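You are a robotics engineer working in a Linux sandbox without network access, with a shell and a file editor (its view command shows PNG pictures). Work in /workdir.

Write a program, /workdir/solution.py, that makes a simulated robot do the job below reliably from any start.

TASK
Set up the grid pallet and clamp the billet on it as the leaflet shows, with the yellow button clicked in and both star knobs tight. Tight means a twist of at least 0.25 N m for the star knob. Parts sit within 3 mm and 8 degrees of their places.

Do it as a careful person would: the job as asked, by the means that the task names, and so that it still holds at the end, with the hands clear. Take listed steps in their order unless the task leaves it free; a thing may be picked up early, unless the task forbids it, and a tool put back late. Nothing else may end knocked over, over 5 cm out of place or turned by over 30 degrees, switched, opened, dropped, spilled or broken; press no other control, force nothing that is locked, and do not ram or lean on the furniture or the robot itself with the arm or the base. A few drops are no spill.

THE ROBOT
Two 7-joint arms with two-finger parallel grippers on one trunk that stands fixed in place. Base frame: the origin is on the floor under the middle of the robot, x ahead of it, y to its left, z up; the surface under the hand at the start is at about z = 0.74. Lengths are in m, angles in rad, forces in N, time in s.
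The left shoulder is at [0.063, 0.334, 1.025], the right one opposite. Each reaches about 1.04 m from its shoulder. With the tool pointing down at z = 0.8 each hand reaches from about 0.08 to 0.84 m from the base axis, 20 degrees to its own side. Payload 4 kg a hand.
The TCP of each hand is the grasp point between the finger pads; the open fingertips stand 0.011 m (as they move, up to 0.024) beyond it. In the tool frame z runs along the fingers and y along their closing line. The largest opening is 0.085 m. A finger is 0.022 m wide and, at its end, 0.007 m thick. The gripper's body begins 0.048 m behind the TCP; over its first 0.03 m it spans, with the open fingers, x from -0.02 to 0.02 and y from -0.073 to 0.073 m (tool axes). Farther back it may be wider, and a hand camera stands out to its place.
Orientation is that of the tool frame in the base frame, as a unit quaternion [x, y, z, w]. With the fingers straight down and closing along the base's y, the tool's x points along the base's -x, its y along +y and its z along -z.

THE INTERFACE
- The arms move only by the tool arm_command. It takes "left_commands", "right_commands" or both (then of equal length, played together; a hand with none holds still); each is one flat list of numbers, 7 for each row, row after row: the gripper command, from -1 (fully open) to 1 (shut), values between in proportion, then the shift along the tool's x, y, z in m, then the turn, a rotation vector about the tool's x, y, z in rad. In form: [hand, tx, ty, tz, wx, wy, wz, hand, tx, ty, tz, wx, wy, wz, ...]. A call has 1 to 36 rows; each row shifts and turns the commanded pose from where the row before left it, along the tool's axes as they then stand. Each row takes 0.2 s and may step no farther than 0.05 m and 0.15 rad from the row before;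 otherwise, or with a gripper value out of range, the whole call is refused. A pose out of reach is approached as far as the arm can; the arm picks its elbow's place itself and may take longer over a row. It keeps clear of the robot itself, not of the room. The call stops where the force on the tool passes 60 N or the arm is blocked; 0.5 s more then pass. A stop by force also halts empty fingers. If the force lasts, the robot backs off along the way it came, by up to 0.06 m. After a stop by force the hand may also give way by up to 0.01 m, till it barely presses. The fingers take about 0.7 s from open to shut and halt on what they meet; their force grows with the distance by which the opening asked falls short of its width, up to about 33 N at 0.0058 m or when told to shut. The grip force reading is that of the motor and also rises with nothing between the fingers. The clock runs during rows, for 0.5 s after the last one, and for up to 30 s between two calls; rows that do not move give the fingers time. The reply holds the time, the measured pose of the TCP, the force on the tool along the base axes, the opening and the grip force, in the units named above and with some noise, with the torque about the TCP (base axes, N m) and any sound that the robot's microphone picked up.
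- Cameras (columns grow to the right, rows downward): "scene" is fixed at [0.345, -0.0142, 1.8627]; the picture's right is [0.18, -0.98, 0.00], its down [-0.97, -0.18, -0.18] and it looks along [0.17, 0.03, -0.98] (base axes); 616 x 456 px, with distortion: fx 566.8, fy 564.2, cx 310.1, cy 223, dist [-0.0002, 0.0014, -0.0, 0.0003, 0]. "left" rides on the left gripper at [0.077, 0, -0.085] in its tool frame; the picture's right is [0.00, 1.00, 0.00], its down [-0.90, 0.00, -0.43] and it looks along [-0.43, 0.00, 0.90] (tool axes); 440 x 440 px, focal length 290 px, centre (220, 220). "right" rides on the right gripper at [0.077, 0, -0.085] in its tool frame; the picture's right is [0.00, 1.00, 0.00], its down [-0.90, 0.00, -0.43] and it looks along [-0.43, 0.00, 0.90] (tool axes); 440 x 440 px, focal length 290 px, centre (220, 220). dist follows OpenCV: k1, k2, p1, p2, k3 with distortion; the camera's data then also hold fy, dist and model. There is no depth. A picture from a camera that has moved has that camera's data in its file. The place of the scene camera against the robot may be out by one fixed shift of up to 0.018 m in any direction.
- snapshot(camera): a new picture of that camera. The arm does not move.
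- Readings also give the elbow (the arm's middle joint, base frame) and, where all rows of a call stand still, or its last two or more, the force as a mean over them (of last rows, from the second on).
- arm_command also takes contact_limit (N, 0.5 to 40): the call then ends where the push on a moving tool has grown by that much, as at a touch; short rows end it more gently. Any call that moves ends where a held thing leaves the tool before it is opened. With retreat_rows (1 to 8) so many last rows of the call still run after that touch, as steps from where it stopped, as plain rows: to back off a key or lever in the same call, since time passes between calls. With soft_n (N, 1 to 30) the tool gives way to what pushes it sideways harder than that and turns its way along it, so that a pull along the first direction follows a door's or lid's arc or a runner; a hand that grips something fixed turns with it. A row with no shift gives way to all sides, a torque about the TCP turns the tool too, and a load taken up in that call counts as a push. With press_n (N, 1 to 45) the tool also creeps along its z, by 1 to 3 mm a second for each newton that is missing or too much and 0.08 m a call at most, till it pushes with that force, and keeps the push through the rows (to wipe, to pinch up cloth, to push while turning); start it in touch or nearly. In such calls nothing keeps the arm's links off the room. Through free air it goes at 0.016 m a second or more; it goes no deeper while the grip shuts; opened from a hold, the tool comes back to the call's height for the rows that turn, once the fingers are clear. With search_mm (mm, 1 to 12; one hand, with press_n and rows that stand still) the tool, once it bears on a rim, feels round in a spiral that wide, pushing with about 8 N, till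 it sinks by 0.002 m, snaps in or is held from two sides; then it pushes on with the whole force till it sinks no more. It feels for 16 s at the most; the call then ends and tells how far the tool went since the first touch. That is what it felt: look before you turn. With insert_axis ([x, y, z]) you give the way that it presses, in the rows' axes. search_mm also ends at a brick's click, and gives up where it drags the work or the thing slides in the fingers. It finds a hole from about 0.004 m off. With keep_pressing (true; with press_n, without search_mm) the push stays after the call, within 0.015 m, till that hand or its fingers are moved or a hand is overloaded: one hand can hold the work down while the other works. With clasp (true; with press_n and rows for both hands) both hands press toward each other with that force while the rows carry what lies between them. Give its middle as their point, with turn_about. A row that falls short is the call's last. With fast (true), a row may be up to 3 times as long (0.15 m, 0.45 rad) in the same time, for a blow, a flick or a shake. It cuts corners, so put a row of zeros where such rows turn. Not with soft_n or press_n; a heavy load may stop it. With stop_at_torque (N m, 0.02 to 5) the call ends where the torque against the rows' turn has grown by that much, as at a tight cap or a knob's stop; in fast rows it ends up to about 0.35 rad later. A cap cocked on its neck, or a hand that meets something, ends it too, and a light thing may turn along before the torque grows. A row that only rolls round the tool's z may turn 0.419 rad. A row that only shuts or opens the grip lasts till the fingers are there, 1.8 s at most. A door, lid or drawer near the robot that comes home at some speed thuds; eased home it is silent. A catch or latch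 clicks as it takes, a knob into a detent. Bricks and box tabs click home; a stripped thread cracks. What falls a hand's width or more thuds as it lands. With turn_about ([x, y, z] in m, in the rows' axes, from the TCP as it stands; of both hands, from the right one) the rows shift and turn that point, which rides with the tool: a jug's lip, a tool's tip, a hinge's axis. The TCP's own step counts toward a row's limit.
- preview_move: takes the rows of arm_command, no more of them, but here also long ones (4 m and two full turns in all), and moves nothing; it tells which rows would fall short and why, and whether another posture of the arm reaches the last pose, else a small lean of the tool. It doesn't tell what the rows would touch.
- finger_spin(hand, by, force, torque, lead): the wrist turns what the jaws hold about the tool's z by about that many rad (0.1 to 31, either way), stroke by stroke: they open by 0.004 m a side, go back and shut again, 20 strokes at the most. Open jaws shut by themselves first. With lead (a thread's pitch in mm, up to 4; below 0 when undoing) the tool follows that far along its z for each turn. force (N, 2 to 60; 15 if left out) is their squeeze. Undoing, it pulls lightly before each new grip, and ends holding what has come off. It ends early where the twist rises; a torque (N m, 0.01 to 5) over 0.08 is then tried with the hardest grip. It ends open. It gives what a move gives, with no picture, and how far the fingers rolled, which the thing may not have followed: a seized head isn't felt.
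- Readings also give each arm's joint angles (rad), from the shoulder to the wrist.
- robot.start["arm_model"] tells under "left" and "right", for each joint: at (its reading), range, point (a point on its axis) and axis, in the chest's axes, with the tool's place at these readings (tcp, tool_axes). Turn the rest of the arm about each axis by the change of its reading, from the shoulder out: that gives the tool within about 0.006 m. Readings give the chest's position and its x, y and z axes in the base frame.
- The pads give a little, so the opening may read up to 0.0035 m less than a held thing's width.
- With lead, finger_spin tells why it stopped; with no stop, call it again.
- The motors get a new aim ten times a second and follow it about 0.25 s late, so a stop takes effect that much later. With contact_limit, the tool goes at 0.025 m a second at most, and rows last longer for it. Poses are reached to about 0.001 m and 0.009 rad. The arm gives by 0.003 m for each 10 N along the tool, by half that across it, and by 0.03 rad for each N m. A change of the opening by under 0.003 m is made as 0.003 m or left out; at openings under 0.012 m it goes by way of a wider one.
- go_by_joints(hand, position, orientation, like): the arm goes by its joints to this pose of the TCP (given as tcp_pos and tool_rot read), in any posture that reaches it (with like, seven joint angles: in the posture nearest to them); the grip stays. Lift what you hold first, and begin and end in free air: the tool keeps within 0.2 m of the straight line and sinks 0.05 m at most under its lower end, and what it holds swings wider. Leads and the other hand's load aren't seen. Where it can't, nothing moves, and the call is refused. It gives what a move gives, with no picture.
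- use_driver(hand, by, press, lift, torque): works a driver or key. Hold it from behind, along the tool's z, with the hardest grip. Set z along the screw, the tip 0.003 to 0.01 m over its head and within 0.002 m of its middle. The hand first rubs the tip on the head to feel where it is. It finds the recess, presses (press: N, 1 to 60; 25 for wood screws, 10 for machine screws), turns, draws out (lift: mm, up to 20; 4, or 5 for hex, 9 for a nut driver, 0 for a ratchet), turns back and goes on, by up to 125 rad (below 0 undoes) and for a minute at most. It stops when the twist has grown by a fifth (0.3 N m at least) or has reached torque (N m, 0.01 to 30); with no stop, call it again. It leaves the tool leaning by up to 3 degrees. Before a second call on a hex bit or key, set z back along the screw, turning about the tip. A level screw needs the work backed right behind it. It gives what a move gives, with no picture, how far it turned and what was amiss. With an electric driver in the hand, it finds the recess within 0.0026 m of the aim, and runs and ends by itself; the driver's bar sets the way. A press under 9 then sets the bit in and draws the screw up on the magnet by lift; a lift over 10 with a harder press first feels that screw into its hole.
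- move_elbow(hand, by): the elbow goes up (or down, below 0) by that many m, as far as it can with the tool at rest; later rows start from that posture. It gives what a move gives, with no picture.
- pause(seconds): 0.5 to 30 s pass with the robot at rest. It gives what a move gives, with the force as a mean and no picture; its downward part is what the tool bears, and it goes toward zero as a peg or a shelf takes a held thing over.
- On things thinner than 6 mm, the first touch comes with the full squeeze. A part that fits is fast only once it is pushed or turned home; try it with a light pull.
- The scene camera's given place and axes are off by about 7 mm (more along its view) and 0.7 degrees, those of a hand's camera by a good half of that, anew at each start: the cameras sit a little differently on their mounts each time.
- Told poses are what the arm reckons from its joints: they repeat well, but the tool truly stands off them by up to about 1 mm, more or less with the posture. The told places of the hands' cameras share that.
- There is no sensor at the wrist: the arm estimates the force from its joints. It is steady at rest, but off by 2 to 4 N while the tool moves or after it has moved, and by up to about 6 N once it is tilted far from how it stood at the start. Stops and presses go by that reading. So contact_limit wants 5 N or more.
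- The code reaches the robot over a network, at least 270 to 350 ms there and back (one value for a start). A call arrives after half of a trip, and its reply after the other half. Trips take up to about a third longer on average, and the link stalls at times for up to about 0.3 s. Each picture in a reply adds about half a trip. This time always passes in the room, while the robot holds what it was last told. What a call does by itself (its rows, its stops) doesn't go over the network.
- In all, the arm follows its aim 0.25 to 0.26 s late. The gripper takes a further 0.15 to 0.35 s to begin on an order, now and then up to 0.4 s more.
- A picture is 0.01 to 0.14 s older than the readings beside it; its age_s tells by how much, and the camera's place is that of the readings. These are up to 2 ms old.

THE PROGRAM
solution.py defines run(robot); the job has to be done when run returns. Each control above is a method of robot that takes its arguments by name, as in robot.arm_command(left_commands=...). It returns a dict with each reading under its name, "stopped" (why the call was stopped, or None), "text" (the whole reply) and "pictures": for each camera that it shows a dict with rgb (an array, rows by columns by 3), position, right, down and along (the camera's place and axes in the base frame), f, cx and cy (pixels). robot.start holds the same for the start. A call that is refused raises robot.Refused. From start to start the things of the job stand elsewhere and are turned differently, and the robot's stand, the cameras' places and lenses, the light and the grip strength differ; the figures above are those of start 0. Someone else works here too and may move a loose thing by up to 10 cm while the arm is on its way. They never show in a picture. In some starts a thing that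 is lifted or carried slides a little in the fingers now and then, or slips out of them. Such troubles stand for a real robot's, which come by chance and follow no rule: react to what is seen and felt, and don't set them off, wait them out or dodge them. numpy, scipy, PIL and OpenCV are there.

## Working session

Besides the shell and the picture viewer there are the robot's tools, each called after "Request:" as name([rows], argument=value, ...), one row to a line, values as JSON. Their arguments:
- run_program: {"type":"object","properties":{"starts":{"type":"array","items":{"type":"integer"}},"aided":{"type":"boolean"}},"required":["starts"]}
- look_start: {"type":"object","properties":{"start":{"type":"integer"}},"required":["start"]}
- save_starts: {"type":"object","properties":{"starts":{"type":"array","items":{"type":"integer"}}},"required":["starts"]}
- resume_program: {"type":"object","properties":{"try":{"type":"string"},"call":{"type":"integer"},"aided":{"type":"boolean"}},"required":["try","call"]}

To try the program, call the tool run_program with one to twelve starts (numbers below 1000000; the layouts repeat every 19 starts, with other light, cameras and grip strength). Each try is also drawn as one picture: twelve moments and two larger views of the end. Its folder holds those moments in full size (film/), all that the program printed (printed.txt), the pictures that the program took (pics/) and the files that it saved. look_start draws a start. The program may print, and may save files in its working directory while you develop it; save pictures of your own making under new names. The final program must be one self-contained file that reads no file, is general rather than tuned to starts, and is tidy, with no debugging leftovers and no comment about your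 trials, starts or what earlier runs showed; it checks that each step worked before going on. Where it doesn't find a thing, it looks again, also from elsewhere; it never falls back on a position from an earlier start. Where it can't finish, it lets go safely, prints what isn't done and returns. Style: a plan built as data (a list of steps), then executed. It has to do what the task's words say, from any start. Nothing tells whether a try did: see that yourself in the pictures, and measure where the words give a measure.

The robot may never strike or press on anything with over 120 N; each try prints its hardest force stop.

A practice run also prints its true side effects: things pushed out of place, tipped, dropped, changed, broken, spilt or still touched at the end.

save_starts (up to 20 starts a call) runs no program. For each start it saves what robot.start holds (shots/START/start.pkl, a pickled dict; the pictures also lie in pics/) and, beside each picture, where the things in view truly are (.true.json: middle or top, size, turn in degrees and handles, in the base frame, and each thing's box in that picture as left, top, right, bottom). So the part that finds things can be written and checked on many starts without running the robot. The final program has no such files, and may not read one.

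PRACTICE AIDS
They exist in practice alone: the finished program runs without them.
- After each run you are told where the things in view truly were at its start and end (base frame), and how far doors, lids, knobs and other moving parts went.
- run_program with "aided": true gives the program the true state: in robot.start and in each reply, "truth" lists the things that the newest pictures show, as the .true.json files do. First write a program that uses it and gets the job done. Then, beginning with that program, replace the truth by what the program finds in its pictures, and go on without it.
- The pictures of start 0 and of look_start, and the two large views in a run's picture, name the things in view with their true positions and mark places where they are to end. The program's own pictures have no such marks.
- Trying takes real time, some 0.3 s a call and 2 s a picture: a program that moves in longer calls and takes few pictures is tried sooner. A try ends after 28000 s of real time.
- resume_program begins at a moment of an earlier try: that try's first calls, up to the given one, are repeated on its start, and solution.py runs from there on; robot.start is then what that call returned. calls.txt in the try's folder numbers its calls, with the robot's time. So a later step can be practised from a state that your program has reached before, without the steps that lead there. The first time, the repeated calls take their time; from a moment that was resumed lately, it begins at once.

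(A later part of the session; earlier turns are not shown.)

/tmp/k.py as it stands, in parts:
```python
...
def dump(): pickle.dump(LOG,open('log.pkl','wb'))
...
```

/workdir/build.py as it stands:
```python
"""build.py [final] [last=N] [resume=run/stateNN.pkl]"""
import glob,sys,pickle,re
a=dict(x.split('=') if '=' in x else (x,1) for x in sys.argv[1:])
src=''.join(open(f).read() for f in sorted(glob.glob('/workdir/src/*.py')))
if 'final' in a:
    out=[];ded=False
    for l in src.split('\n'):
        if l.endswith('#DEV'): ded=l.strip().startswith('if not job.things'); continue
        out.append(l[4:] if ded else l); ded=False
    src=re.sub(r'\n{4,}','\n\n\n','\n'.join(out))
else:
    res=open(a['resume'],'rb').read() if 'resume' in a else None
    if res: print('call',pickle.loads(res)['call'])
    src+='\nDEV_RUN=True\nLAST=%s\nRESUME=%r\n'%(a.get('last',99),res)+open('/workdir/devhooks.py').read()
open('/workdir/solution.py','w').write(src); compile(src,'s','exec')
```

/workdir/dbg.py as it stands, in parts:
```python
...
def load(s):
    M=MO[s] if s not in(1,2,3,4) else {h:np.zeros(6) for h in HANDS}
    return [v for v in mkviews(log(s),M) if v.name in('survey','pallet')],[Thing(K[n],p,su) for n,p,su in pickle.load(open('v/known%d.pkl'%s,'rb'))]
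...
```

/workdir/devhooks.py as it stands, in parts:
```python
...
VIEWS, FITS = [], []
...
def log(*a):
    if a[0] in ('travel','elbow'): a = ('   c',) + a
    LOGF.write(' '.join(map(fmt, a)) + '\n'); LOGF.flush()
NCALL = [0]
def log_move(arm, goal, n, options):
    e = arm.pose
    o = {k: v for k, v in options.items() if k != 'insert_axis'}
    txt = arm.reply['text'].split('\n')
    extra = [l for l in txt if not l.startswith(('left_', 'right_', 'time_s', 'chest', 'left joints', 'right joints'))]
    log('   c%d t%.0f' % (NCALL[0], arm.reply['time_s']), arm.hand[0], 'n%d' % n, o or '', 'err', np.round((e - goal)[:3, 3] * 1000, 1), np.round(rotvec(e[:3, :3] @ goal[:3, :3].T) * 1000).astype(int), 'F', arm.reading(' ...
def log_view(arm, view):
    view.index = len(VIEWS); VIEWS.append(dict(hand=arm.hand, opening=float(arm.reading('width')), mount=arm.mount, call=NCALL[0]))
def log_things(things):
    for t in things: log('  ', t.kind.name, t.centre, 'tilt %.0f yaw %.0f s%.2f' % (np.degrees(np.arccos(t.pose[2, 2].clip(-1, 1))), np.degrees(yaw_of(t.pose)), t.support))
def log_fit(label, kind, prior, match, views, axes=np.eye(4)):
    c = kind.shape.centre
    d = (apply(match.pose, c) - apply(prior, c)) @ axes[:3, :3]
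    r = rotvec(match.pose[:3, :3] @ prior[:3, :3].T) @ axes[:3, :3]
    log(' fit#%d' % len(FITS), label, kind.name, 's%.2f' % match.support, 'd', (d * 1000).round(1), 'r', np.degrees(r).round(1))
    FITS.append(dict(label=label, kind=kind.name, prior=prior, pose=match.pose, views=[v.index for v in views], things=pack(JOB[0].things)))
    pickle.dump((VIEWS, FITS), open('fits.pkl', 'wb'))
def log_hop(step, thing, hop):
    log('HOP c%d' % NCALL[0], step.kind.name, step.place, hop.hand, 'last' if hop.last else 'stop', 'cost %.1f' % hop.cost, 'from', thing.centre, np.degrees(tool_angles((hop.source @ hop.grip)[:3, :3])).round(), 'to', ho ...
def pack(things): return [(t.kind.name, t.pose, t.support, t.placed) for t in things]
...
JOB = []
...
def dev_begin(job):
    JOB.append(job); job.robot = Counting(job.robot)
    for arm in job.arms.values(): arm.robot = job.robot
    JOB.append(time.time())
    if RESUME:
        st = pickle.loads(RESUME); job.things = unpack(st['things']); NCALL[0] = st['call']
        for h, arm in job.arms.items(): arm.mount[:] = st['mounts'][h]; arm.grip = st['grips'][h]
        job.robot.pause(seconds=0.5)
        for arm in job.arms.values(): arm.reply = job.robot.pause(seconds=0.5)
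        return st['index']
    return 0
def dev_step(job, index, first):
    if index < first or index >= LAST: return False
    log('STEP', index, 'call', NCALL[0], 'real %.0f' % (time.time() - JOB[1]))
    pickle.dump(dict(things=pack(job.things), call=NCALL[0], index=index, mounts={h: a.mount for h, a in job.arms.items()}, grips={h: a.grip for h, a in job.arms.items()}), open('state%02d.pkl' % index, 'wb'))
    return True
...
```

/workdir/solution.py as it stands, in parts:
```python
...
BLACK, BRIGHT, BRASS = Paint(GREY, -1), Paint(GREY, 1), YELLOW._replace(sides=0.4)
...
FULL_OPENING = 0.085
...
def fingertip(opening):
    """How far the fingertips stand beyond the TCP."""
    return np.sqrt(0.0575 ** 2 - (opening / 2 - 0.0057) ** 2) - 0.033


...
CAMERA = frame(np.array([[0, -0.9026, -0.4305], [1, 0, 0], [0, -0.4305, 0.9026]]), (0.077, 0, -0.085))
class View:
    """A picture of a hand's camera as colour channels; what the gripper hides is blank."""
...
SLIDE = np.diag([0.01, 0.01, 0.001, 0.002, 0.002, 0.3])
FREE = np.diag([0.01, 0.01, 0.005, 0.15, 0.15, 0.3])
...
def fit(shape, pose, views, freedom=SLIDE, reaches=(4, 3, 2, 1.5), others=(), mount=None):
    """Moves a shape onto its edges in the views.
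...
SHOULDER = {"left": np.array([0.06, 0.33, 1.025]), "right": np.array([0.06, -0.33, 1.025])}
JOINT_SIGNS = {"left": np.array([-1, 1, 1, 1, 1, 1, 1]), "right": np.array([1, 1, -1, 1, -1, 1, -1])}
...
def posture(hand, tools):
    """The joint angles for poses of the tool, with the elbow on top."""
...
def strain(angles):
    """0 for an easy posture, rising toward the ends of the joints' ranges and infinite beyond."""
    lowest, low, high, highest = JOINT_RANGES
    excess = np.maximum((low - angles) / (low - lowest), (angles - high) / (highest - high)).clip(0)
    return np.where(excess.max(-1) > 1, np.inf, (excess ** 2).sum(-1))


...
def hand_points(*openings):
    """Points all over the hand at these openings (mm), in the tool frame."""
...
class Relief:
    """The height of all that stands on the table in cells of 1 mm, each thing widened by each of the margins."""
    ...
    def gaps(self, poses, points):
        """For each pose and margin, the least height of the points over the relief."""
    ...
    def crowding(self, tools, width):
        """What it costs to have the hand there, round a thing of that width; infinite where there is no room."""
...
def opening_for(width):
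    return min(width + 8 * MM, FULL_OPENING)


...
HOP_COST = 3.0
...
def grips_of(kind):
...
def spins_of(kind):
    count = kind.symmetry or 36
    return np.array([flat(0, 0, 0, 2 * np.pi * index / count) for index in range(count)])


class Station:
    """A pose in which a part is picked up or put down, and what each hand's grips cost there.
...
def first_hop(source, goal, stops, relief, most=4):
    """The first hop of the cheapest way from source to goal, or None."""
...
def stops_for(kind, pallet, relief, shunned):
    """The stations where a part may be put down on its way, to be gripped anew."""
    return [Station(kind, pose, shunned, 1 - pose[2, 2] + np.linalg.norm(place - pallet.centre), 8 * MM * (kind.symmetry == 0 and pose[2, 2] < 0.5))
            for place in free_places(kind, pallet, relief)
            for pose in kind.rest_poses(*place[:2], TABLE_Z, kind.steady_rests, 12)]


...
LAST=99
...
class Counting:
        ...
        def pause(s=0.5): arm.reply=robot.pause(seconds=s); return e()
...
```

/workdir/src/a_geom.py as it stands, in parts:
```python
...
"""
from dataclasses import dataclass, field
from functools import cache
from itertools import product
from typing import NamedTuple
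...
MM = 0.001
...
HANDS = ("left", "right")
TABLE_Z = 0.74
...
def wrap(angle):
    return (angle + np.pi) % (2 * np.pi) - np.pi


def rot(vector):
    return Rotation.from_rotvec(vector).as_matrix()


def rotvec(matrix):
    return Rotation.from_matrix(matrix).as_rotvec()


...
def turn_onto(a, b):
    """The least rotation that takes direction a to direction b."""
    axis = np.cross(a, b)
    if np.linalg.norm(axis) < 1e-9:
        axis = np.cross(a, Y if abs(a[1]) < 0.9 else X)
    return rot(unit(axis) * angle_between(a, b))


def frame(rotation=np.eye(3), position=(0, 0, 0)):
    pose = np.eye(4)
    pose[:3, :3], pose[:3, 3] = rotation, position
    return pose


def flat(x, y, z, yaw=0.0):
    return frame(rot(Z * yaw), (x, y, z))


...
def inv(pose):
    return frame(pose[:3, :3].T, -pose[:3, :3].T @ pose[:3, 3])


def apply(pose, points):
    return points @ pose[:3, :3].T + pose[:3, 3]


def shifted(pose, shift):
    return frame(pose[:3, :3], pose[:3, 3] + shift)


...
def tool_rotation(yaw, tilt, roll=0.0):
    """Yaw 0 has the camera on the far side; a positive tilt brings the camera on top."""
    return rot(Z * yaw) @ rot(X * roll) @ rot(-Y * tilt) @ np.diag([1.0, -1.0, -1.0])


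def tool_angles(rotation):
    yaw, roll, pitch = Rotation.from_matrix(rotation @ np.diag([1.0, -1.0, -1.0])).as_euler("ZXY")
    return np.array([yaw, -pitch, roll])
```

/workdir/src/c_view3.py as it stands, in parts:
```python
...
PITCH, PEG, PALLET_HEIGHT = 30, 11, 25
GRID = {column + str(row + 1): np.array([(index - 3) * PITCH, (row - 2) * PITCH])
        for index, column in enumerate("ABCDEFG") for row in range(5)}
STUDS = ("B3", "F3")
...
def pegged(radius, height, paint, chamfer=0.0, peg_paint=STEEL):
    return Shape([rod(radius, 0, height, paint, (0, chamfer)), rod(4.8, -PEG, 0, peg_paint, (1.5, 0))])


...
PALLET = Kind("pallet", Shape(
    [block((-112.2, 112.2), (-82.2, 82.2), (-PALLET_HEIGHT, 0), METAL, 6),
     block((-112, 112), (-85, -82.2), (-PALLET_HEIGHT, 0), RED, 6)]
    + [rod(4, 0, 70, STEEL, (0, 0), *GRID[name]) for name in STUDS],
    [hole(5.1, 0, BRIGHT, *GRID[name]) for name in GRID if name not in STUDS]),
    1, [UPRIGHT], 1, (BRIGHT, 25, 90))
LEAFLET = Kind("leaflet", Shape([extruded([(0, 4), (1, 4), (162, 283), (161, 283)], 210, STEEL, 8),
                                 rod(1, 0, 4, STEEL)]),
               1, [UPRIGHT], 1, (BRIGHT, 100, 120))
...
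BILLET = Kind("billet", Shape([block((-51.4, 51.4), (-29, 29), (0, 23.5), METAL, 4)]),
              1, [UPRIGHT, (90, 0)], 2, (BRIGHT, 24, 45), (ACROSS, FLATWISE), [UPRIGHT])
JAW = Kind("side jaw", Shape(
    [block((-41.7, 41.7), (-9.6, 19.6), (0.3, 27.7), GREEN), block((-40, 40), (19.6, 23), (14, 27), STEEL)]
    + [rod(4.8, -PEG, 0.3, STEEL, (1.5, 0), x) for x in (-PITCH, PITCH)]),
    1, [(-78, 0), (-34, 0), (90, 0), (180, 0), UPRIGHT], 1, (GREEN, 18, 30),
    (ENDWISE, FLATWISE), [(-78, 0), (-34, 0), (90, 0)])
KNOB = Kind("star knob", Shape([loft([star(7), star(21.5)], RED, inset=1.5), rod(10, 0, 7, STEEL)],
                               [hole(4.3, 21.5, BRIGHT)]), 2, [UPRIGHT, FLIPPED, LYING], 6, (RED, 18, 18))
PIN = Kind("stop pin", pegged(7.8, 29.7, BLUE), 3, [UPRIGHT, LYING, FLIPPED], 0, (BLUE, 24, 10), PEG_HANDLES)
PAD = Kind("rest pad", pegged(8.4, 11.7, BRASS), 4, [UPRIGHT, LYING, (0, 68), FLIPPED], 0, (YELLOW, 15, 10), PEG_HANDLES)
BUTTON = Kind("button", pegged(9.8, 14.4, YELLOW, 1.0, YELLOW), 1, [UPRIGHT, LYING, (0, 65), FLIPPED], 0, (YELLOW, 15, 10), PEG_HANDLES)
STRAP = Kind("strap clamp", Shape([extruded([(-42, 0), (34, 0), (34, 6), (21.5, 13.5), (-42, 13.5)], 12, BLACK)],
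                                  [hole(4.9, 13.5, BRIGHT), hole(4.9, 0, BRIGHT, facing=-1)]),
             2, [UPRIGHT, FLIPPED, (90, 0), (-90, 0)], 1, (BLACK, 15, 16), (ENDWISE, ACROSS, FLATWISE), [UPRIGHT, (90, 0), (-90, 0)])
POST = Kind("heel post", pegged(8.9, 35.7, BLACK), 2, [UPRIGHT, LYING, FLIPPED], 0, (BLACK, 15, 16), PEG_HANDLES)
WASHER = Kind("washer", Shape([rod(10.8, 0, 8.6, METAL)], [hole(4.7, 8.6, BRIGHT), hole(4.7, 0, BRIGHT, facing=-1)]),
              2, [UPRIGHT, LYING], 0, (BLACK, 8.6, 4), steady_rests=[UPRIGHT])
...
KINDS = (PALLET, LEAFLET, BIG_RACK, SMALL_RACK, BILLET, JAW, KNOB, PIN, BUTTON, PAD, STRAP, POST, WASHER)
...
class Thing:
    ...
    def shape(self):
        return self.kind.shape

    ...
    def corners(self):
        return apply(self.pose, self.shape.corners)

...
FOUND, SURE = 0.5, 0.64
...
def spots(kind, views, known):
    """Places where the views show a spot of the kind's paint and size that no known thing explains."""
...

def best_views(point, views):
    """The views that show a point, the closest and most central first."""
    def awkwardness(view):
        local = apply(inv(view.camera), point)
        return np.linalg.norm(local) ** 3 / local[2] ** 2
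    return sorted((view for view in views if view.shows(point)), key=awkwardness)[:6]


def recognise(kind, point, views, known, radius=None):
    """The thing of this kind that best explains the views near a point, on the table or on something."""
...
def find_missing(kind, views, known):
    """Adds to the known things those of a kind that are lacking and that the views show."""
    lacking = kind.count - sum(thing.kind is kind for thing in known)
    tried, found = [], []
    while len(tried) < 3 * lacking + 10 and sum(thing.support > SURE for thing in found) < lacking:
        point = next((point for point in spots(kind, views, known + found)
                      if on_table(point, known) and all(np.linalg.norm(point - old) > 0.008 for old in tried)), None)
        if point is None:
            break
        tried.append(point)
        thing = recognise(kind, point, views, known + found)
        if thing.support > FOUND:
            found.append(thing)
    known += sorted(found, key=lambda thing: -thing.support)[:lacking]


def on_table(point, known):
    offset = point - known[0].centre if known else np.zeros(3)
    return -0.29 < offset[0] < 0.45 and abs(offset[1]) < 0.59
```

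```bash
cd /workdir; cp -r src src_old1; cat > src/e_arm.py <<'E'


# ---------------------------------------------------------------- the arms

MAX_ROWS = 36
CLEARANCE = 0.016
PARK = {"left": frame(tool_rotation(0.4, 0.1), (0.42, 0.56, 1.04)),
        "right": frame(tool_rotation(-0.4, 0.1), (0.42, -0.56, 1.04))}


class Mishap(Exception):
    """Something didn't go as planned; the job can go on after a fresh look."""


def raised(pose, height):
    return shifted(pose, Z * height)


def is_near(a, b, distance, angle):
    return np.linalg.norm(a[:3, 3] - b[:3, 3]) < distance and np.linalg.norm(rotvec(a[:3, :3].T @ b[:3, :3])) < angle


def between(a, b, share):
    move = inv(a) @ b
    return a @ frame(rot(share * rotvec(move[:3, :3])), share * move[:3, 3])


def aimed(point, yaw, tilt, distance):
    """The tool's pose that has the point in the middle of its camera's picture."""
    tool = frame(tool_rotation(yaw, tilt), point)
    return shifted(tool, -tool[:3, :3] @ apply(CAMERA, Z * distance))


def paths_between(start, end):
    """Ways from one pose to another: the yaw goes round either way, and the hand may straighten or draw in."""
    a, b = (np.r_[pose[:3, 3], tool_angles(pose[:3, :3])] for pose in (start, end))
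    turn = wrap(b[3] - a[3])
    for yaw, straighten, draw_in in product((turn, turn - 2 * np.pi * np.sign(turn)), (0, 1), (0, 0.1, 0.2)):
        b[3] = a[3] + yaw
        count = int(max(np.linalg.norm(b[:3] - a[:3]) / 0.02, np.linalg.norm(b[3:] - a[3:]) / 0.07)
                    + 6 * straighten + 60 * draw_in) // 2 * 2 + 2
        share = np.linspace(0, 1, count + 1)[:, None]
        points = a + (b - a) * share
        bulge = np.sin(np.pi * share)
        points[:, 4:] *= 1 - straighten * bulge
        points[:, :1] -= draw_in * bulge
        yield np.array([frame(tool_rotation(*point[3:]), point[:3]) for point in points])


class Arm:
    def __init__(self, robot, hand):
        self.robot, self.hand, self.reply = robot, hand, robot.start
        self.aim = self.pose                    # the commanded pose; friction keeps the tool a little off it
        self.opening, self.mount = FULL_OPENING, np.zeros(6)
        self.load, self.held = None, None       # the thing in the fingers, and its pose in the tool frame

    def reading(self, name):
        return np.array(self.reply[f"{self.hand}_{name}"])

    @property
    def pose(self):
        return frame(Rotation.from_quat(self.reading("tool_rot")).as_matrix(), self.reading("tcp_pos"))

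    @property
    def width(self):
        return float(self.reading("width"))

    @property
    def joints(self):
        return self.reading("joint angles") * JOINT_SIGNS[self.hand]

    @property
    def points(self):
        """Points all over the hand and its load, in the tool frame."""
        points = hand_points(round(self.width / MM), round((self.width if self.load else self.opening) / MM))[::3]
        return np.r_[points, apply(self.held, self.load.shape.edges[:, :3])] if self.load else points

    def check_load(self):
        if self.load:
            self.load.pose = self.pose @ self.held
            if self.width < 4 * MM:
                raise Mishap(f"the {self.load.kind.name} slipped out of the fingers")

    def send(self, track, **options):
        """Plays the rows that lead through a track of poses; tells why the call was stopped, if it was."""
        track = [self.aim, *track]
        moves = [inv(a) @ b for a, b in zip(track, track[1:])]
        rows = [[1 - 2 * self.opening / FULL_OPENING, *move[:3, 3], *rotvec(move[:3, :3])] for move in moves]
        self.reply = self.robot.arm_command(**{f"{self.hand}_commands": np.round(rows, 7).ravel().tolist()}, **options)
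        log_move(self, track[-1], len(rows), options)  #DEV
        pose, stopped = self.pose, self.reply["stopped"]
        if "on the row's line" in self.reply["text"]:
            self.aim = min((between(a, b, share) for a, b in zip(track, track[1:]) for share in np.linspace(0, 1, 21)),
                           key=lambda aim: np.linalg.norm((aim - pose)[:3, 3]))
        elif stopped or "press_n" in options or not is_near(pose, track[-1], 0.004, 0.04):
            self.aim = pose
        else:
            share = min(0.7, 5 * np.linalg.norm((track[-1] - track[0])[:3, 3]))
            self.aim = shifted(track[-1], share * (pose - track[-1])[:3, 3])
        self.check_load()
        return stopped

    def follow(self, poses, step=0.049, **options):
        """Moves through the poses in straight lines; tells why it stopped short, if it did."""
        track = []
        for a, b in zip([self.aim, *poses], poses):
            move = inv(a) @ b
            count = int(max(np.linalg.norm(move[:3, 3]) / step, np.linalg.norm(rotvec(move[:3, :3])) / 0.145)) + 1
            track += [between(a, b, (row + 1) / count) for row in range(count)]
        while track:
            gap = inv(self.aim) @ track[0]
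            if not is_near(gap, np.eye(4), 0.0499, 0.149):
                track.insert(0, between(self.aim, track[0], 0.5))
                continue
            rows, track = track[:MAX_ROWS], track[MAX_ROWS:]
            if stopped := self.send(rows, **options):
                return stopped
        return None

    def feel(self, poses, step=0.005, force=7):
        """Moves gently; tells whether it touched something on the way."""
        return bool(self.follow(poses, step, contact_limit=force))

    def press(self, force, rows=3, **options):
        """Pushes straight down."""
        self.send([self.aim] * rows, press_n=force, insert_axis=(-self.aim[2, :3]).tolist(), **options)

    def set_opening(self, opening):
        self.opening = opening
        self.send([self.aim])

    def look(self):
        reply = self.robot.snapshot(camera=self.hand)
        view = View(reply["pictures"][self.hand], self.mount, self.width)
        log_view(self, view)  #DEV
        return view

    def straighten(self):
        """Brings the elbow back on top, from where it drifts as the arm moves."""
        if abs(self.joints[2]) > 0.45:
            self.reply = self.robot.move_elbow(hand=self.hand, by=0.3)
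            log("elbow", self.joints, (self.pose - self.aim)[:3, 3] * 1000, self.reply["text"].split("\n")[-1][:150])  #DEV

    def clear_above(self, pose, relief):
        """The lowest pose, from this one upward, in which hand and load are clear of everything."""
        return raised(pose, max(0, CLEARANCE - relief.gaps(pose[None], self.points)[0, -1]))

    def travel(self, goal, relief):
        """Goes to a clear pose, as low as the relief allows and within the arm's reach."""
        self.straighten()
        best, least, points = None, np.inf, self.points
        for path in paths_between(self.aim, goal):
            if len(path) / 20 >= least:
                continue
            needed = path[:, 2, 3] + CLEARANCE - relief.gaps(path, points)[:, -1]
            apart = abs(np.subtract.outer(*[np.arange(len(path))] * 2))
            lifts = ((needed - 0.008 * (apart - 1).clip(0)).max(1) - path[:, 2, 3]).clip(0)
            path[:, 2, 3] += lifts
            angles = np.unwrap(posture(self.hand, path), axis=0)
            angles[:, 6] += 2 * np.pi * np.round((self.joints[6] - angles[0, 6]) / (2 * np.pi))
            strains = np.minimum(strain(angles), 20)
            cost = len(path) / 20 + 4 * lifts.mean() + strains.mean() + strains[len(path) // 4:].max() / 2
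            if cost < least:
                best, least = (path, lifts), cost
        path, lifts = best
        log("travel", len(path), least, lifts.max())  #DEV
        poses = [path[0]] * 2 * int(lifts[0] > 0.003) + list(path[2::2]) + [path[-1], goal] * int(lifts[-1] > MM)
        stopped = self.follow(poses)
        if not stopped and is_near(self.aim, goal, 0.04, 0.2) and not is_near(self.aim, goal, 0.004, 0.04):
            self.straighten()
            stopped = self.follow([goal], 0.01)
        if stopped or not is_near(self.pose, goal, 0.004, 0.04):
            raise Mishap(f"the {self.hand} hand didn't get there: {stopped or 'out of reach'}")
E
cat > src/f_job.py <<'E'


# ---------------------------------------------------------------- the plan

class Step(NamedTuple):
    kind: Kind
    place: str
    seat: np.ndarray        # the part's pose on the pallet
    way: np.ndarray         # its last stretch, as offsets from the seat in the pallet's axes (mm)
    finish: str = ""        # what makes it fast

    def __str__(self):
        return f"{self.kind.name} on {self.place}"


def step_at(kind, name, height=0.0, yaw=0.0, way=((0, 0, PEG + 2.5),), finish=""):
    return Step(kind, name, flat(*GRID[name] * MM, height * MM, yaw), np.array(way), finish)


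PLAN = [
    *(step_at(PAD, name) for name in ("C3", "E3", "C2", "E2")),
    *(step_at(PIN, name) for name in ("B2", "C4", "E4")),
    *(step_at(POST, name) for name in ("A3", "G3")),
    step_at(BUTTON, "G5", finish="click"),
    Step(BILLET, "the pads", flat(0, -7.5 * MM, 12 * MM), np.array([(1, -3, 61), (2, -3, 1.5), (-0.5, 0.7, 1.5)])),
    Step(JAW, "C1 and E1", flat(0, -60 * MM, 0), np.array([(0, -3, 26), (0, -3, PEG + 2.5), (0, 0, PEG + 2.5)])),
    *(step_at(STRAP, name, 36, yaw, [(0, 0, 36.5)]) for name, yaw in zip(STUDS, (0, np.pi))),
    *(step_at(WASHER, name, 50, way=[(0, 0, 22.5)]) for name in STUDS),
    *(step_at(KNOB, name, 70, way=[(0, 0, 2.5)], finish="tighten") for name in STUDS),
]


# ---------------------------------------------------------------- keeping track of the table

SURVEY = {"right": (-0.08, -0.3, -0.52), "left": (0.42, 0.22, 0.02)}
ON_TABLE = np.diag([0.005, 0.005, 0.002, 0.005, 0.005, 0.1])
AT_REST = np.diag([0.01, 0.01, 0.002, 0.015, 0.015, 0.3])
IN_HAND = np.diag([0.0015, 0.001, 0.003, 0.01, 0.05, 0.01])


class Bench:
    """The two arms, and what their cameras have found on the table."""

    def __init__(self, robot):
        self.robot = robot
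        self.arms = {hand: Arm(robot, hand) for hand in HANDS}
        self.things = []
        self.lost = []          # kinds of which a thing has gone, and where it was last

    @property
    def pallet(self):
        return self.things[0]

    def besides(self, thing):
        return [other for other in self.things if other is not thing]

    def lacking(self, kind):
        return kind.count - sum(thing.kind is kind for thing in self.things)

    def lose(self, thing):
        self.things.remove(thing)
        self.lost.append((thing.kind, thing.centre))

    def relief(self, arm):
        return Relief(self.besides(arm.load), TABLE_Z + 0.03)

    def park(self, arm):
        if not is_near(arm.aim, PARK[arm.hand], 0.03, 0.2):
            arm.travel(PARK[arm.hand], self.relief(arm))

    def take_arm(self, hand):
        """The arm of that hand, with the other one out of its way."""
        for arm in self.arms.values():
            if arm.hand != hand:
                self.park(arm)
        return self.arms[hand]

    def look_at(self, arm, point, yaw, tilt, distance=0.2):
        """A view of a point from the free and easy pose that is most like the one asked for."""
        options = np.array(list(product(np.arange(-12, 12) * np.pi / 12, np.arange(-2, 5) * 0.2, (0, 0.05, 0.12))))
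        tools = np.array([aimed(point, yaw + turn, tilt + lean, distance + back) for turn, lean, back in options])
        costs = strain(posture(arm.hand, tools)) + abs(options) @ [1, 2, 6]
        relief, points = self.relief(arm), arm.points
        for index in np.argsort(costs)[:np.isfinite(costs).sum()]:
            if relief.gaps(tools[[index]], points)[0, -1] > CLEARANCE:
                arm.travel(tools[index], relief)
                return arm.look()
        raise Mishap(f"the {arm.hand} hand can't look at {point.round(2)}")

    def look_round(self, point, distance, hand=None):
        """Views of a point from three sides."""
        arm = self.take_arm(hand or HANDS[int(point[1] < 0)])
        arm.opening = FULL_OPENING
        ahead = np.arctan2(*(point - SHOULDER[arm.hand])[1::-1])
        views = []
        for turn, tilt in ((1.4, 0.2), (0, 0.6), (-1.4, 0.2)):
            with suppress(Mishap):
                views.append(self.look_at(arm, point, ahead + turn, tilt, distance))
        return views

    def survey(self, yaw=0.0, height=1.16, rows=((0.5, 0.3), (0.7, 0.42))):
        """Views of the whole table."""
        views = []
        for hand, ys in SURVEY.items():
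            arm = self.take_arm(hand) if self.things else self.arms[hand]
            arm.opening = FULL_OPENING
            for (x, tilt), order in zip(rows, (1, -1, 1)):
                for y in ys[::order]:
                    with suppress(Mishap):
                        arm.travel(aimed(np.array([x, y, height]), yaw, tilt, 0), self.relief(arm))
                    views.append(arm.look())
            self.park(arm)
        return views

    def find_pallet(self, views):
        """Finds the pallet anew; what is mounted on it goes along."""
        found = []
        for some in ([view for view in views if view.mount is arm.mount] for arm in self.arms.values()):
            known = []
            find_missing(PALLET, some, known)
            found += known
        if not found:
            find_missing(PALLET, views, found)
        if found and self.things:
            self.move_pallet(max(found, key=lambda thing: thing.support).pose)
        elif found:
            self.things = [max(found, key=lambda thing: thing.support)]
        return bool(found)

    def move_pallet(self, pose):
        move = pose @ inv(self.pallet.pose)
        for thing in self.things:
            if thing.placed or thing is self.pallet:
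                thing.pose = move @ thing.pose

    def calibrate(self, hand, views):
        """Fits how a camera sits on its mount, by views of the pallet from all round."""
        arm, top = self.arms[hand], self.pallet.pose[:3, 3]
        near = self.look_round(top, 0.27, hand)
        near.append(self.look_at(arm, top, np.arctan2(*(top - SHOULDER[hand])[1::-1]), 0.1, 0.27))
        own = near + [view for view in views if view.mount is arm.mount]
        match = fit(PALLET.shape, self.pallet.pose, own, ON_TABLE * 3, (14, 10, 8, 6, 4, 3, 2, 1.5, 1.5), mount=arm.mount)
        self.pallet.pose = match.pose
        log("calibrated", hand, arm.mount * 1000, match.support, match.pose[:3, 3])  #DEV
        return near

    def take_stock(self):
        """Finds the pallet, calibrates both cameras on it, and finds everything else."""
        views = self.survey()
        if not self.find_pallet(views):
            views += self.survey(0.4, 1.1, ((0.42, 0.2), (0.62, 0.2)))
            if not self.find_pallet(views):
                raise Mishap("the pallet isn't to be seen")
        find_missing(LEAFLET, views, self.things)
        for hand in HANDS:
            views += self.calibrate(hand, views)
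        del self.things[1:]
        for kind in KINDS:
            find_missing(kind, views, self.things)
        log_things(self.things)  #DEV
        for kind in KINDS:
            self.look_closer(kind, views)

    def look_closer(self, kind, views, most=3):
        """Goes to the spots that may be a lacking thing of this kind."""
        visited = []
        while self.lacking(kind) and len(visited) < most:
            point = next_spot(kind, views, self.things, visited, 0.05)
            if point is None:
                break
            visited.append(point)
            close = self.look_round(point, 0.16 + 1.5 * kind.shape.radius)
            find_missing(kind, close, self.things)
            log("closer", kind.name, point, "lacking", self.lacking(kind), [v.index for v in close])  #DEV

    def search_for(self, kind, point=None):
        """Looks for a lacking thing where it was last, then all over the table, then from other sides."""
        lacking = self.lacking(kind)
        rounds = [self.survey, partial(self.survey, 0.5, 1.05, ((0.38, 0.2), (0.55, 0.2), (0.72, 0.3)))]
        if point is not None:
            rounds.insert(0, partial(self.look_round, np.r_[point[:2], TABLE_Z], 0.3))
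        for look in rounds:
            views = look()
            find_missing(kind, views, self.things)
            if self.lacking(kind) == lacking:
                self.look_closer(kind, views)
            log("search", kind.name, point, "lacking", self.lacking(kind), [v.index for v in views])  #DEV
            if self.lacking(kind) < lacking:
                log_things(self.things[-1:])  #DEV
                return True
        return False

    def refit_pallet(self, views):
        match = fit(PALLET.shape, self.pallet.pose, views, ON_TABLE, (10, 7, 5, 3, 2, 1.5), self.things[1:])
        log_fit("pallet", PALLET, self.pallet.pose, match, views)  #DEV
        if match.support < FOUND:
            self.lost.append((PALLET, self.pallet.centre))
            raise Mishap("the pallet isn't where it was")
        self.move_pallet(match.pose)

    def refit_load(self, arm, view):
        """Measures where the held part sits in the fingers."""
        thing, pose = arm.load, view.tool @ arm.held
        freedom = IN_HAND @ np.kron(np.eye(2), view.tool[:3, :3].T)
        match = max((fit(thing.shape, raised(pose, -slide), [view], freedom, (6, 4, 3, 2, 1.5), self.besides(thing))
                     for slide in (0, 0.004, 0.008)), key=lambda match: match.evidence)
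        log_fit("held", thing.kind, pose, match, [view], view.tool)  #DEV
        if match.support > 0.4:
            thing.pose, arm.held = match.pose, inv(view.tool) @ match.pose


# ---------------------------------------------------------------- doing the steps

class Job(Bench):
    def __init__(self, robot):
        super().__init__(robot)
        self.shunned = []       # poses of the tool that have failed

    def plan(self, step):
        """The loose part that is easiest to bring to the step's place, and its first hop."""
        kind, grips = step.kind, grips_of(step.kind)
        usable = kind is not KNOB or (grips.poses[:, 2, 2] < -0.999) & (abs(grips.poses[:, 0, 3]) < MM)
        goal = Station(kind, self.pallet.pose @ step.seat, self.shunned, drop=4 * MM * (kind in (PAD, BUTTON)), usable=usable)
        sources = {thing: Station(kind, thing.pose, self.shunned, np.inf)
                   for thing in self.things if thing.kind is kind and not thing.placed}
        reliefs = {thing: Relief(self.besides(thing), min(TABLE_Z, thing.corners[:, 2].min())) for thing in sources}
        plans = []
        for direct in (True, False):
            stops = [] if direct else stops_for(kind, self.pallet, Relief(self.things), self.shunned)
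            for thing in sorted(sources, key=lambda thing: (sources[thing].picking + goal.putting).min()):
                hop = first_hop(sources[thing], goal, stops, reliefs[thing])
                plans += [(thing, hop)] if hop else []
                if hop and hop.cost < HOP_COST + 1.2:
                    break
            if any(hop.cost < 2 * HOP_COST + 1 for _, hop in plans):
                break
        if not plans:
            for thing in sources:
                self.lose(thing)
            raise Mishap(f"no way to bring a {kind.name} there")
        return min(plans, key=lambda plan: plan[1].cost)

    def sight(self, thing, views):
        """Measures a thing anew in close views."""
        others = self.besides(thing)
        seen = recognise(thing.kind, thing.centre, views, others, 0.008)
        match = max((fit(thing.shape, pose, views, AT_REST, others=others) for pose in (seen.pose, thing.pose)),
                    key=lambda match: match.evidence)
        log_fit("sight", thing.kind, thing.pose, match, views)  #DEV
        if match.support < 0.42:
            self.lose(thing)
            raise Mishap(f"the {thing.kind.name} isn't where it was")
        thing.pose = match.pose

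    def pick_up(self, arm, thing, hop):
        planned = hop.source @ hop.grip
        yaw, tilt, _ = tool_angles(planned[:3, :3])
        arm.opening = opening_for(hop.width)
        views = [self.look_at(arm, thing.centre, yaw, 0.05 if tilt > 0.25 else 0.45, 0.17 + thing.shape.radius)]
        relief = self.relief(arm)
        self.shunned.append(planned)
        arm.travel(arm.clear_above(planned, relief), relief)
        self.shunned.pop()
        views.append(arm.look())
        self.sight(thing, views)
        thing.pose = like_pose(thing.kind, thing.pose, hop.source)
        tool = thing.pose @ hop.grip
        if not is_near(tool, planned, 0.006, 0.2):
            raise Mishap(f"the {thing.kind.name} lies otherwise than it seemed")
        self.shunned.append(planned)
        above = raised(tool, arm.aim[2, 3] - tool[2, 3])
        if arm.feel([above, tool]) and arm.pose[2, 3] > tool[2, 3] + 2.5 * MM:
            raise Mishap(f"the fingers met something beside the {thing.kind.name}")
        arm.set_opening(0)
        if abs(arm.width - hop.width + MM) > 4 * MM:
            arm.set_opening(opening_for(hop.width))
            raise Mishap(f"the grip on the {thing.kind.name} failed")
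        self.shunned.pop()
        held = inv(arm.pose) @ thing.pose
        off_centre = apply(held, thing.shape.centre) - apply(inv(hop.grip), thing.shape.centre)
        arm.load, arm.held = thing, shifted(held, -Y * off_centre[1])
        arm.follow([raised(arm.aim, 0.014)], 0.005)
        arm.follow([arm.clear_above(arm.aim, self.relief(arm))], 0.015)

    def let_go(self, arm):
        """Opens the fingers a little and draws them up."""
        arm.load = None
        arm.set_opening(opening_for(arm.width + MM))
        arm.follow([arm.clear_above(arm.aim, self.relief(arm))], 0.015)

    def lower(self, arm, pose, drop=0.0):
        """Sets the load down on the table, or wherever it comes to bear."""
        relief, tool = self.relief(arm), raised(pose, drop) @ inv(arm.held)
        arm.travel(arm.clear_above(tool, relief), relief)
        self.refit_load(arm, arm.look())
        tool = raised(pose, drop or -2 * MM) @ inv(arm.held)
        arm.feel([raised(tool, arm.aim[2, 3] - tool[2, 3]), tool], force=6)

    def seat(self, arm, hop, step):
        """Brings the load along the step's way into its seat."""
        seat = inv(self.pallet.pose) @ hop.target

        def tool_at(offset):
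            return self.pallet.pose @ shifted(seat, np.multiply(offset, MM)) @ inv(arm.held)

        def measure():
            view = arm.look()
            self.refit_load(arm, view)
            self.refit_pallet([view])

        def is_seated():
            log("seated at", (arm.pose - tool_at([0, 0, 0]))[:3, 3] * 1000)  #DEV
            return arm.pose[2, 3] < tool_at([0, 0, 3.5 + hop.drop / MM / 2])[2, 3]

        relief, start = self.relief(arm), step.way[0] + [0, 0, 4]
        arm.travel(arm.clear_above(tool_at(start), relief), relief)
        measure()
        if arm.feel([raised(tool_at(start), arm.aim[2, 3] - tool_at(start)[2, 3]), tool_at(start)]):
            raise Mishap(f"the {step.kind.name} met something on its way down")
        for _ in range(3):
            measure()
            for offset in step.way:
                arm.feel([tool_at(offset)], force=8)
            arm.feel([tool_at([*step.way[-1][:2], hop.drop / MM or -1])], 0.002, 6)
            if not is_seated():
                arm.press(8, search_mm=4)
            if is_seated():
                return
            arm.follow([raised(arm.aim, tool_at(start)[2, 3] - arm.aim[2, 3]), tool_at(start)], 0.01)
        raise Mishap(f"the {step.kind.name} doesn't go in")

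    def confirm(self, arm, thing, step):
        """Looks whether a part sits in its seat, and again from other sides in case of doubt."""
        views = [arm.look()]
        for _ in range(2):
            self.refit_pallet(views)
            expected = like_pose(thing.kind, self.pallet.pose @ step.seat, thing.pose)
            freedom = SLIDE if len(views) == 1 else FREE
            match = fit(thing.shape, expected, views, freedom, (8, 6, 4, 3, 2, 1.5), self.besides(thing))
            log_fit("placed", thing.kind, expected, match, views)  #DEV
            if match.support > FOUND and is_near(like_pose(thing.kind, match.pose, expected), expected, 2.2 * MM, 0.1):
                thing.pose, thing.placed = expected, True
                return
            if len(views) == 1:
                views += self.look_round(thing.centre, 0.18, arm.hand)
        self.sight(thing, views)
        raise Mishap(f"the {thing.kind.name} doesn't sit right")

    def tighten(self, arm):
        for _ in range(4):
            arm.reply = self.robot.finger_spin(hand=arm.hand, by=31, force=20, torque=0.4, lead=1.25)
            arm.aim, arm.opening = arm.pose, arm.width
            log("spin", arm.reply["stopped"], arm.reply["text"])  #DEV
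            if arm.reply["stopped"]:
                break

    def click(self, thing):
        top = apply(thing.pose, Z * 0.015)
        options = [(hand, frame(tool_rotation(yaw, tilt), top)) for hand in HANDS
                   for yaw in np.arange(24) * np.pi / 12 for tilt in (0, 0.25, 0.5, 0.75)]
        options = [(hand, shifted(tool, -tool[:3, :3] @ [-0.009 * (tool[2, 0] > 0.1), 0, fingertip(0)])) for hand, tool in options]
        relief = Relief(self.besides(thing))
        hand, tool = min(options, key=lambda option: strain(posture(*option)) + 3 * option[1][2, 0] + relief.crowding(option[1][None], 0)[0])
        arm = self.take_arm(hand)
        arm.set_opening(0)
        relief = self.relief(arm)
        arm.travel(arm.clear_above(tool, relief), relief)
        arm.feel([raised(tool, -0.003)], force=6)
        log("click touch", (arm.pose - tool)[:3, 3] * 1000)  #DEV
        arm.press(35, 8)
        log("click", (arm.pose - tool)[:3, 3] * 1000, arm.reply["text"])  #DEV
        arm.follow([arm.clear_above(tool, relief)], 0.015)

    def hop(self, step):
        """Moves a part one hop nearer to the step's place; tells whether the step is done."""
        thing, hop = self.plan(step)
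        log_hop(step, thing, hop)  #DEV
        arm = self.take_arm(hop.hand)
        try:
            self.pick_up(arm, thing, hop)
            self.shunned.append(hop.target @ hop.grip)
            if hop.last:
                self.seat(arm, hop, step)
            else:
                self.lower(arm, hop.target, hop.drop)
            self.shunned.pop()
            if hop.last and step.finish == "tighten":
                arm.load = None
                self.tighten(arm)
                thing.pose = arm.pose @ arm.held
            self.let_go(arm)
            if hop.last and step.finish == "tighten":
                thing.placed = True
            elif hop.last:
                if step.finish == "click":
                    self.click(thing)
                self.confirm(arm, thing, step)
            else:
                thing.pose = hop.target
        except Mishap as mishap:
            print(f"{step}: {mishap}")
            log("MISHAP", mishap)  #DEV
            self.recover(arm, hop.source)
        return thing.placed

    def recover(self, arm, source):
        """Frees the hand after a mishap: a load that it still holds goes back where it came from."""
        with suppress(Mishap):
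            arm.feel([arm.clear_above(arm.aim, self.relief(arm))], force=20)
            if arm.load:
                self.lower(arm, source)
                self.let_go(arm)
        if arm.load and arm.width < 4 * MM:
            self.shunned.pop() if self.shunned else None
            self.lose(arm.load)
            arm.load = None
            arm.feel([arm.clear_above(arm.aim, self.relief(arm))], force=20)
        elif arm.load:
            arm.feel([raised(arm.aim, -0.2)])
            self.let_go(arm)

    def carry_out(self, step):
        for _ in range(10):
            dev_hop(self)  #DEV
            try:
                while self.lost:
                    kind, point = self.lost.pop()
                    if kind is PALLET:
                        self.find_pallet(self.survey())
                    else:
                        self.search_for(kind, point)
                if all(thing.placed for thing in self.things if thing.kind is step.kind):
                    if not self.search_for(step.kind):
                        print(f"{step}: no {step.kind.name} is to be seen")
                        return False
                if self.hop(step):
                    return True
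            except Mishap as mishap:
                print(f"{step}: {mishap}")
                log("MISHAP", mishap)  #DEV
        return False


def like_pose(kind, pose, like):
    """Of the poses in which a part looks the same as in this one, the one most like another."""
    if kind.symmetry == 0:
        return frame(turn_onto(like[:3, 2], pose[:3, 2]) @ like[:3, :3], pose[:3, 3])
    return max(pose @ spins_of(kind), key=lambda other: np.sum(other[:3, :3] * like[:3, :3]))


def run(robot):
    job = Job(robot)
    first = dev_begin(job)  #DEV
    if not job.things:  #DEV
        job.take_stock()
    for index, step in enumerate(PLAN):
        if not dev_step(job, index, first): continue  #DEV
        if not job.carry_out(step):
            print("not done:", step)
            break
    dev_hop(job)  #DEV
    job.look_round(job.pallet.centre, 0.25)  #DEV
    for arm in job.arms.values():
        job.park(arm)
    dev_end(job)  #DEV
E
python3 - <<'E'
import re
def sub(f,a,b):
    s=open(f).read(); assert a in s,(f,a); open(f,'w').write(s.replace(a,b))
sub('src/a_geom.py','from dataclasses import dataclass, field\nfrom functools import cache\n','from contextlib import suppress\nfrom dataclasses import dataclass\nfrom functools import cache, partial\n')
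sub('src/c_view3.py','''        point = next((point for point in spots(kind, views, known + found)
                      if on_table(point, known) and all(np.linalg.norm(point - old) > 0.008 for old in tried)), None)
''','''        point = next_spot(kind, views, known + found, tried, 0.008)
''')
sub('src/c_view3.py','''def best_views(''','''def next_spot(kind, views, known, tried, spacing):
    """The strongest spot on the table that lies apart from those tried, or None."""
    for point in spots(kind, views, known):
        offset = point - known[0].centre if known else np.zeros(3)
        if -0.29 < offset[0] < 0.45 and abs(offset[1]) < 0.59:
            if all(np.linalg.norm(point - old) > spacing for old in tried):
                return point
    return None


def best_views(''')
s=open('src/c_view3.py').read(); s=s[:s.index('\n\ndef on_table')]; open('src/c_view3.py','w').write(s.rstrip('\n')+'\n')
sub('src/c_view3.py','pegged(8.4, 11.7, BRASS)','pegged(8.8, 11.7, BRASS, 0.8)')
sub('devhooks.py',"'chest', 'left joints', 'right joints'","'chest', 'left joints', 'right joints', 'left joint', 'right joint'")
sub('devhooks.py',"arm.grip = st['grips'][h]","arm.opening = st['grips'][h]")
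sub('devhooks.py',"""        job.robot.pause(seconds=0.5)
        for arm in job.arms.values(): arm.reply = job.robot.pause(seconds=0.5)
""","""        job.lost = [({k.name: k for k in KINDS}[n], p) for n, p in st['lost']]
        for h, arm in job.arms.items(): arm.reply = job.robot.pause(seconds=0.5); arm.aim = st['aims'][h]
""")
s=open('devhooks.py').read(); s=s[:s.index('def dev_step')]
s+='''INDEX = [0, 0]
def dev_step(job, index, first):
    if index < first or index >= LAST: return False
    log('STEP', index, 'call', NCALL[0], 'real %.0f' % (time.time() - JOB[1]))
    INDEX[:] = index, 0
    return True
def dev_hop(job):
    pickle.dump(dict(things=pack(job.things), call=NCALL[0], index=INDEX[0], mounts={h: a.mount for h, a in job.arms.items()}, grips={h: a.opening for h, a in job.arms.items()}, aims={h: a.aim for h, a in job.arms.items()}, lost=[(k.name, p) for k, p in job.lost]), open('state%02d%s.pkl' % (INDEX[0], 'abcdefghijklmnopqrstuvwxyz'[INDEX[1]] if INDEX[1] else ''), 'wb'))
    INDEX[1] += 1
def dev_end(job):
    log('END real %.0f' % (time.time() - JOB[1]))
    pickle.dump(dict(things=pack(job.things), mounts={h: a.mount for h, a in job.arms.items()}), open('state99.pkl', 'wb'))
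    pickle.dump((VIEWS, FITS), open('fits.pkl', 'wb'))
'''
open('devhooks.py','w').write(s)
E
python3 build.py; grep -n "on_table" src/*.py; python3 -m pyflakes solution.py 2>&1 | head
```

```text
python3.13: No module named pyflakes
```

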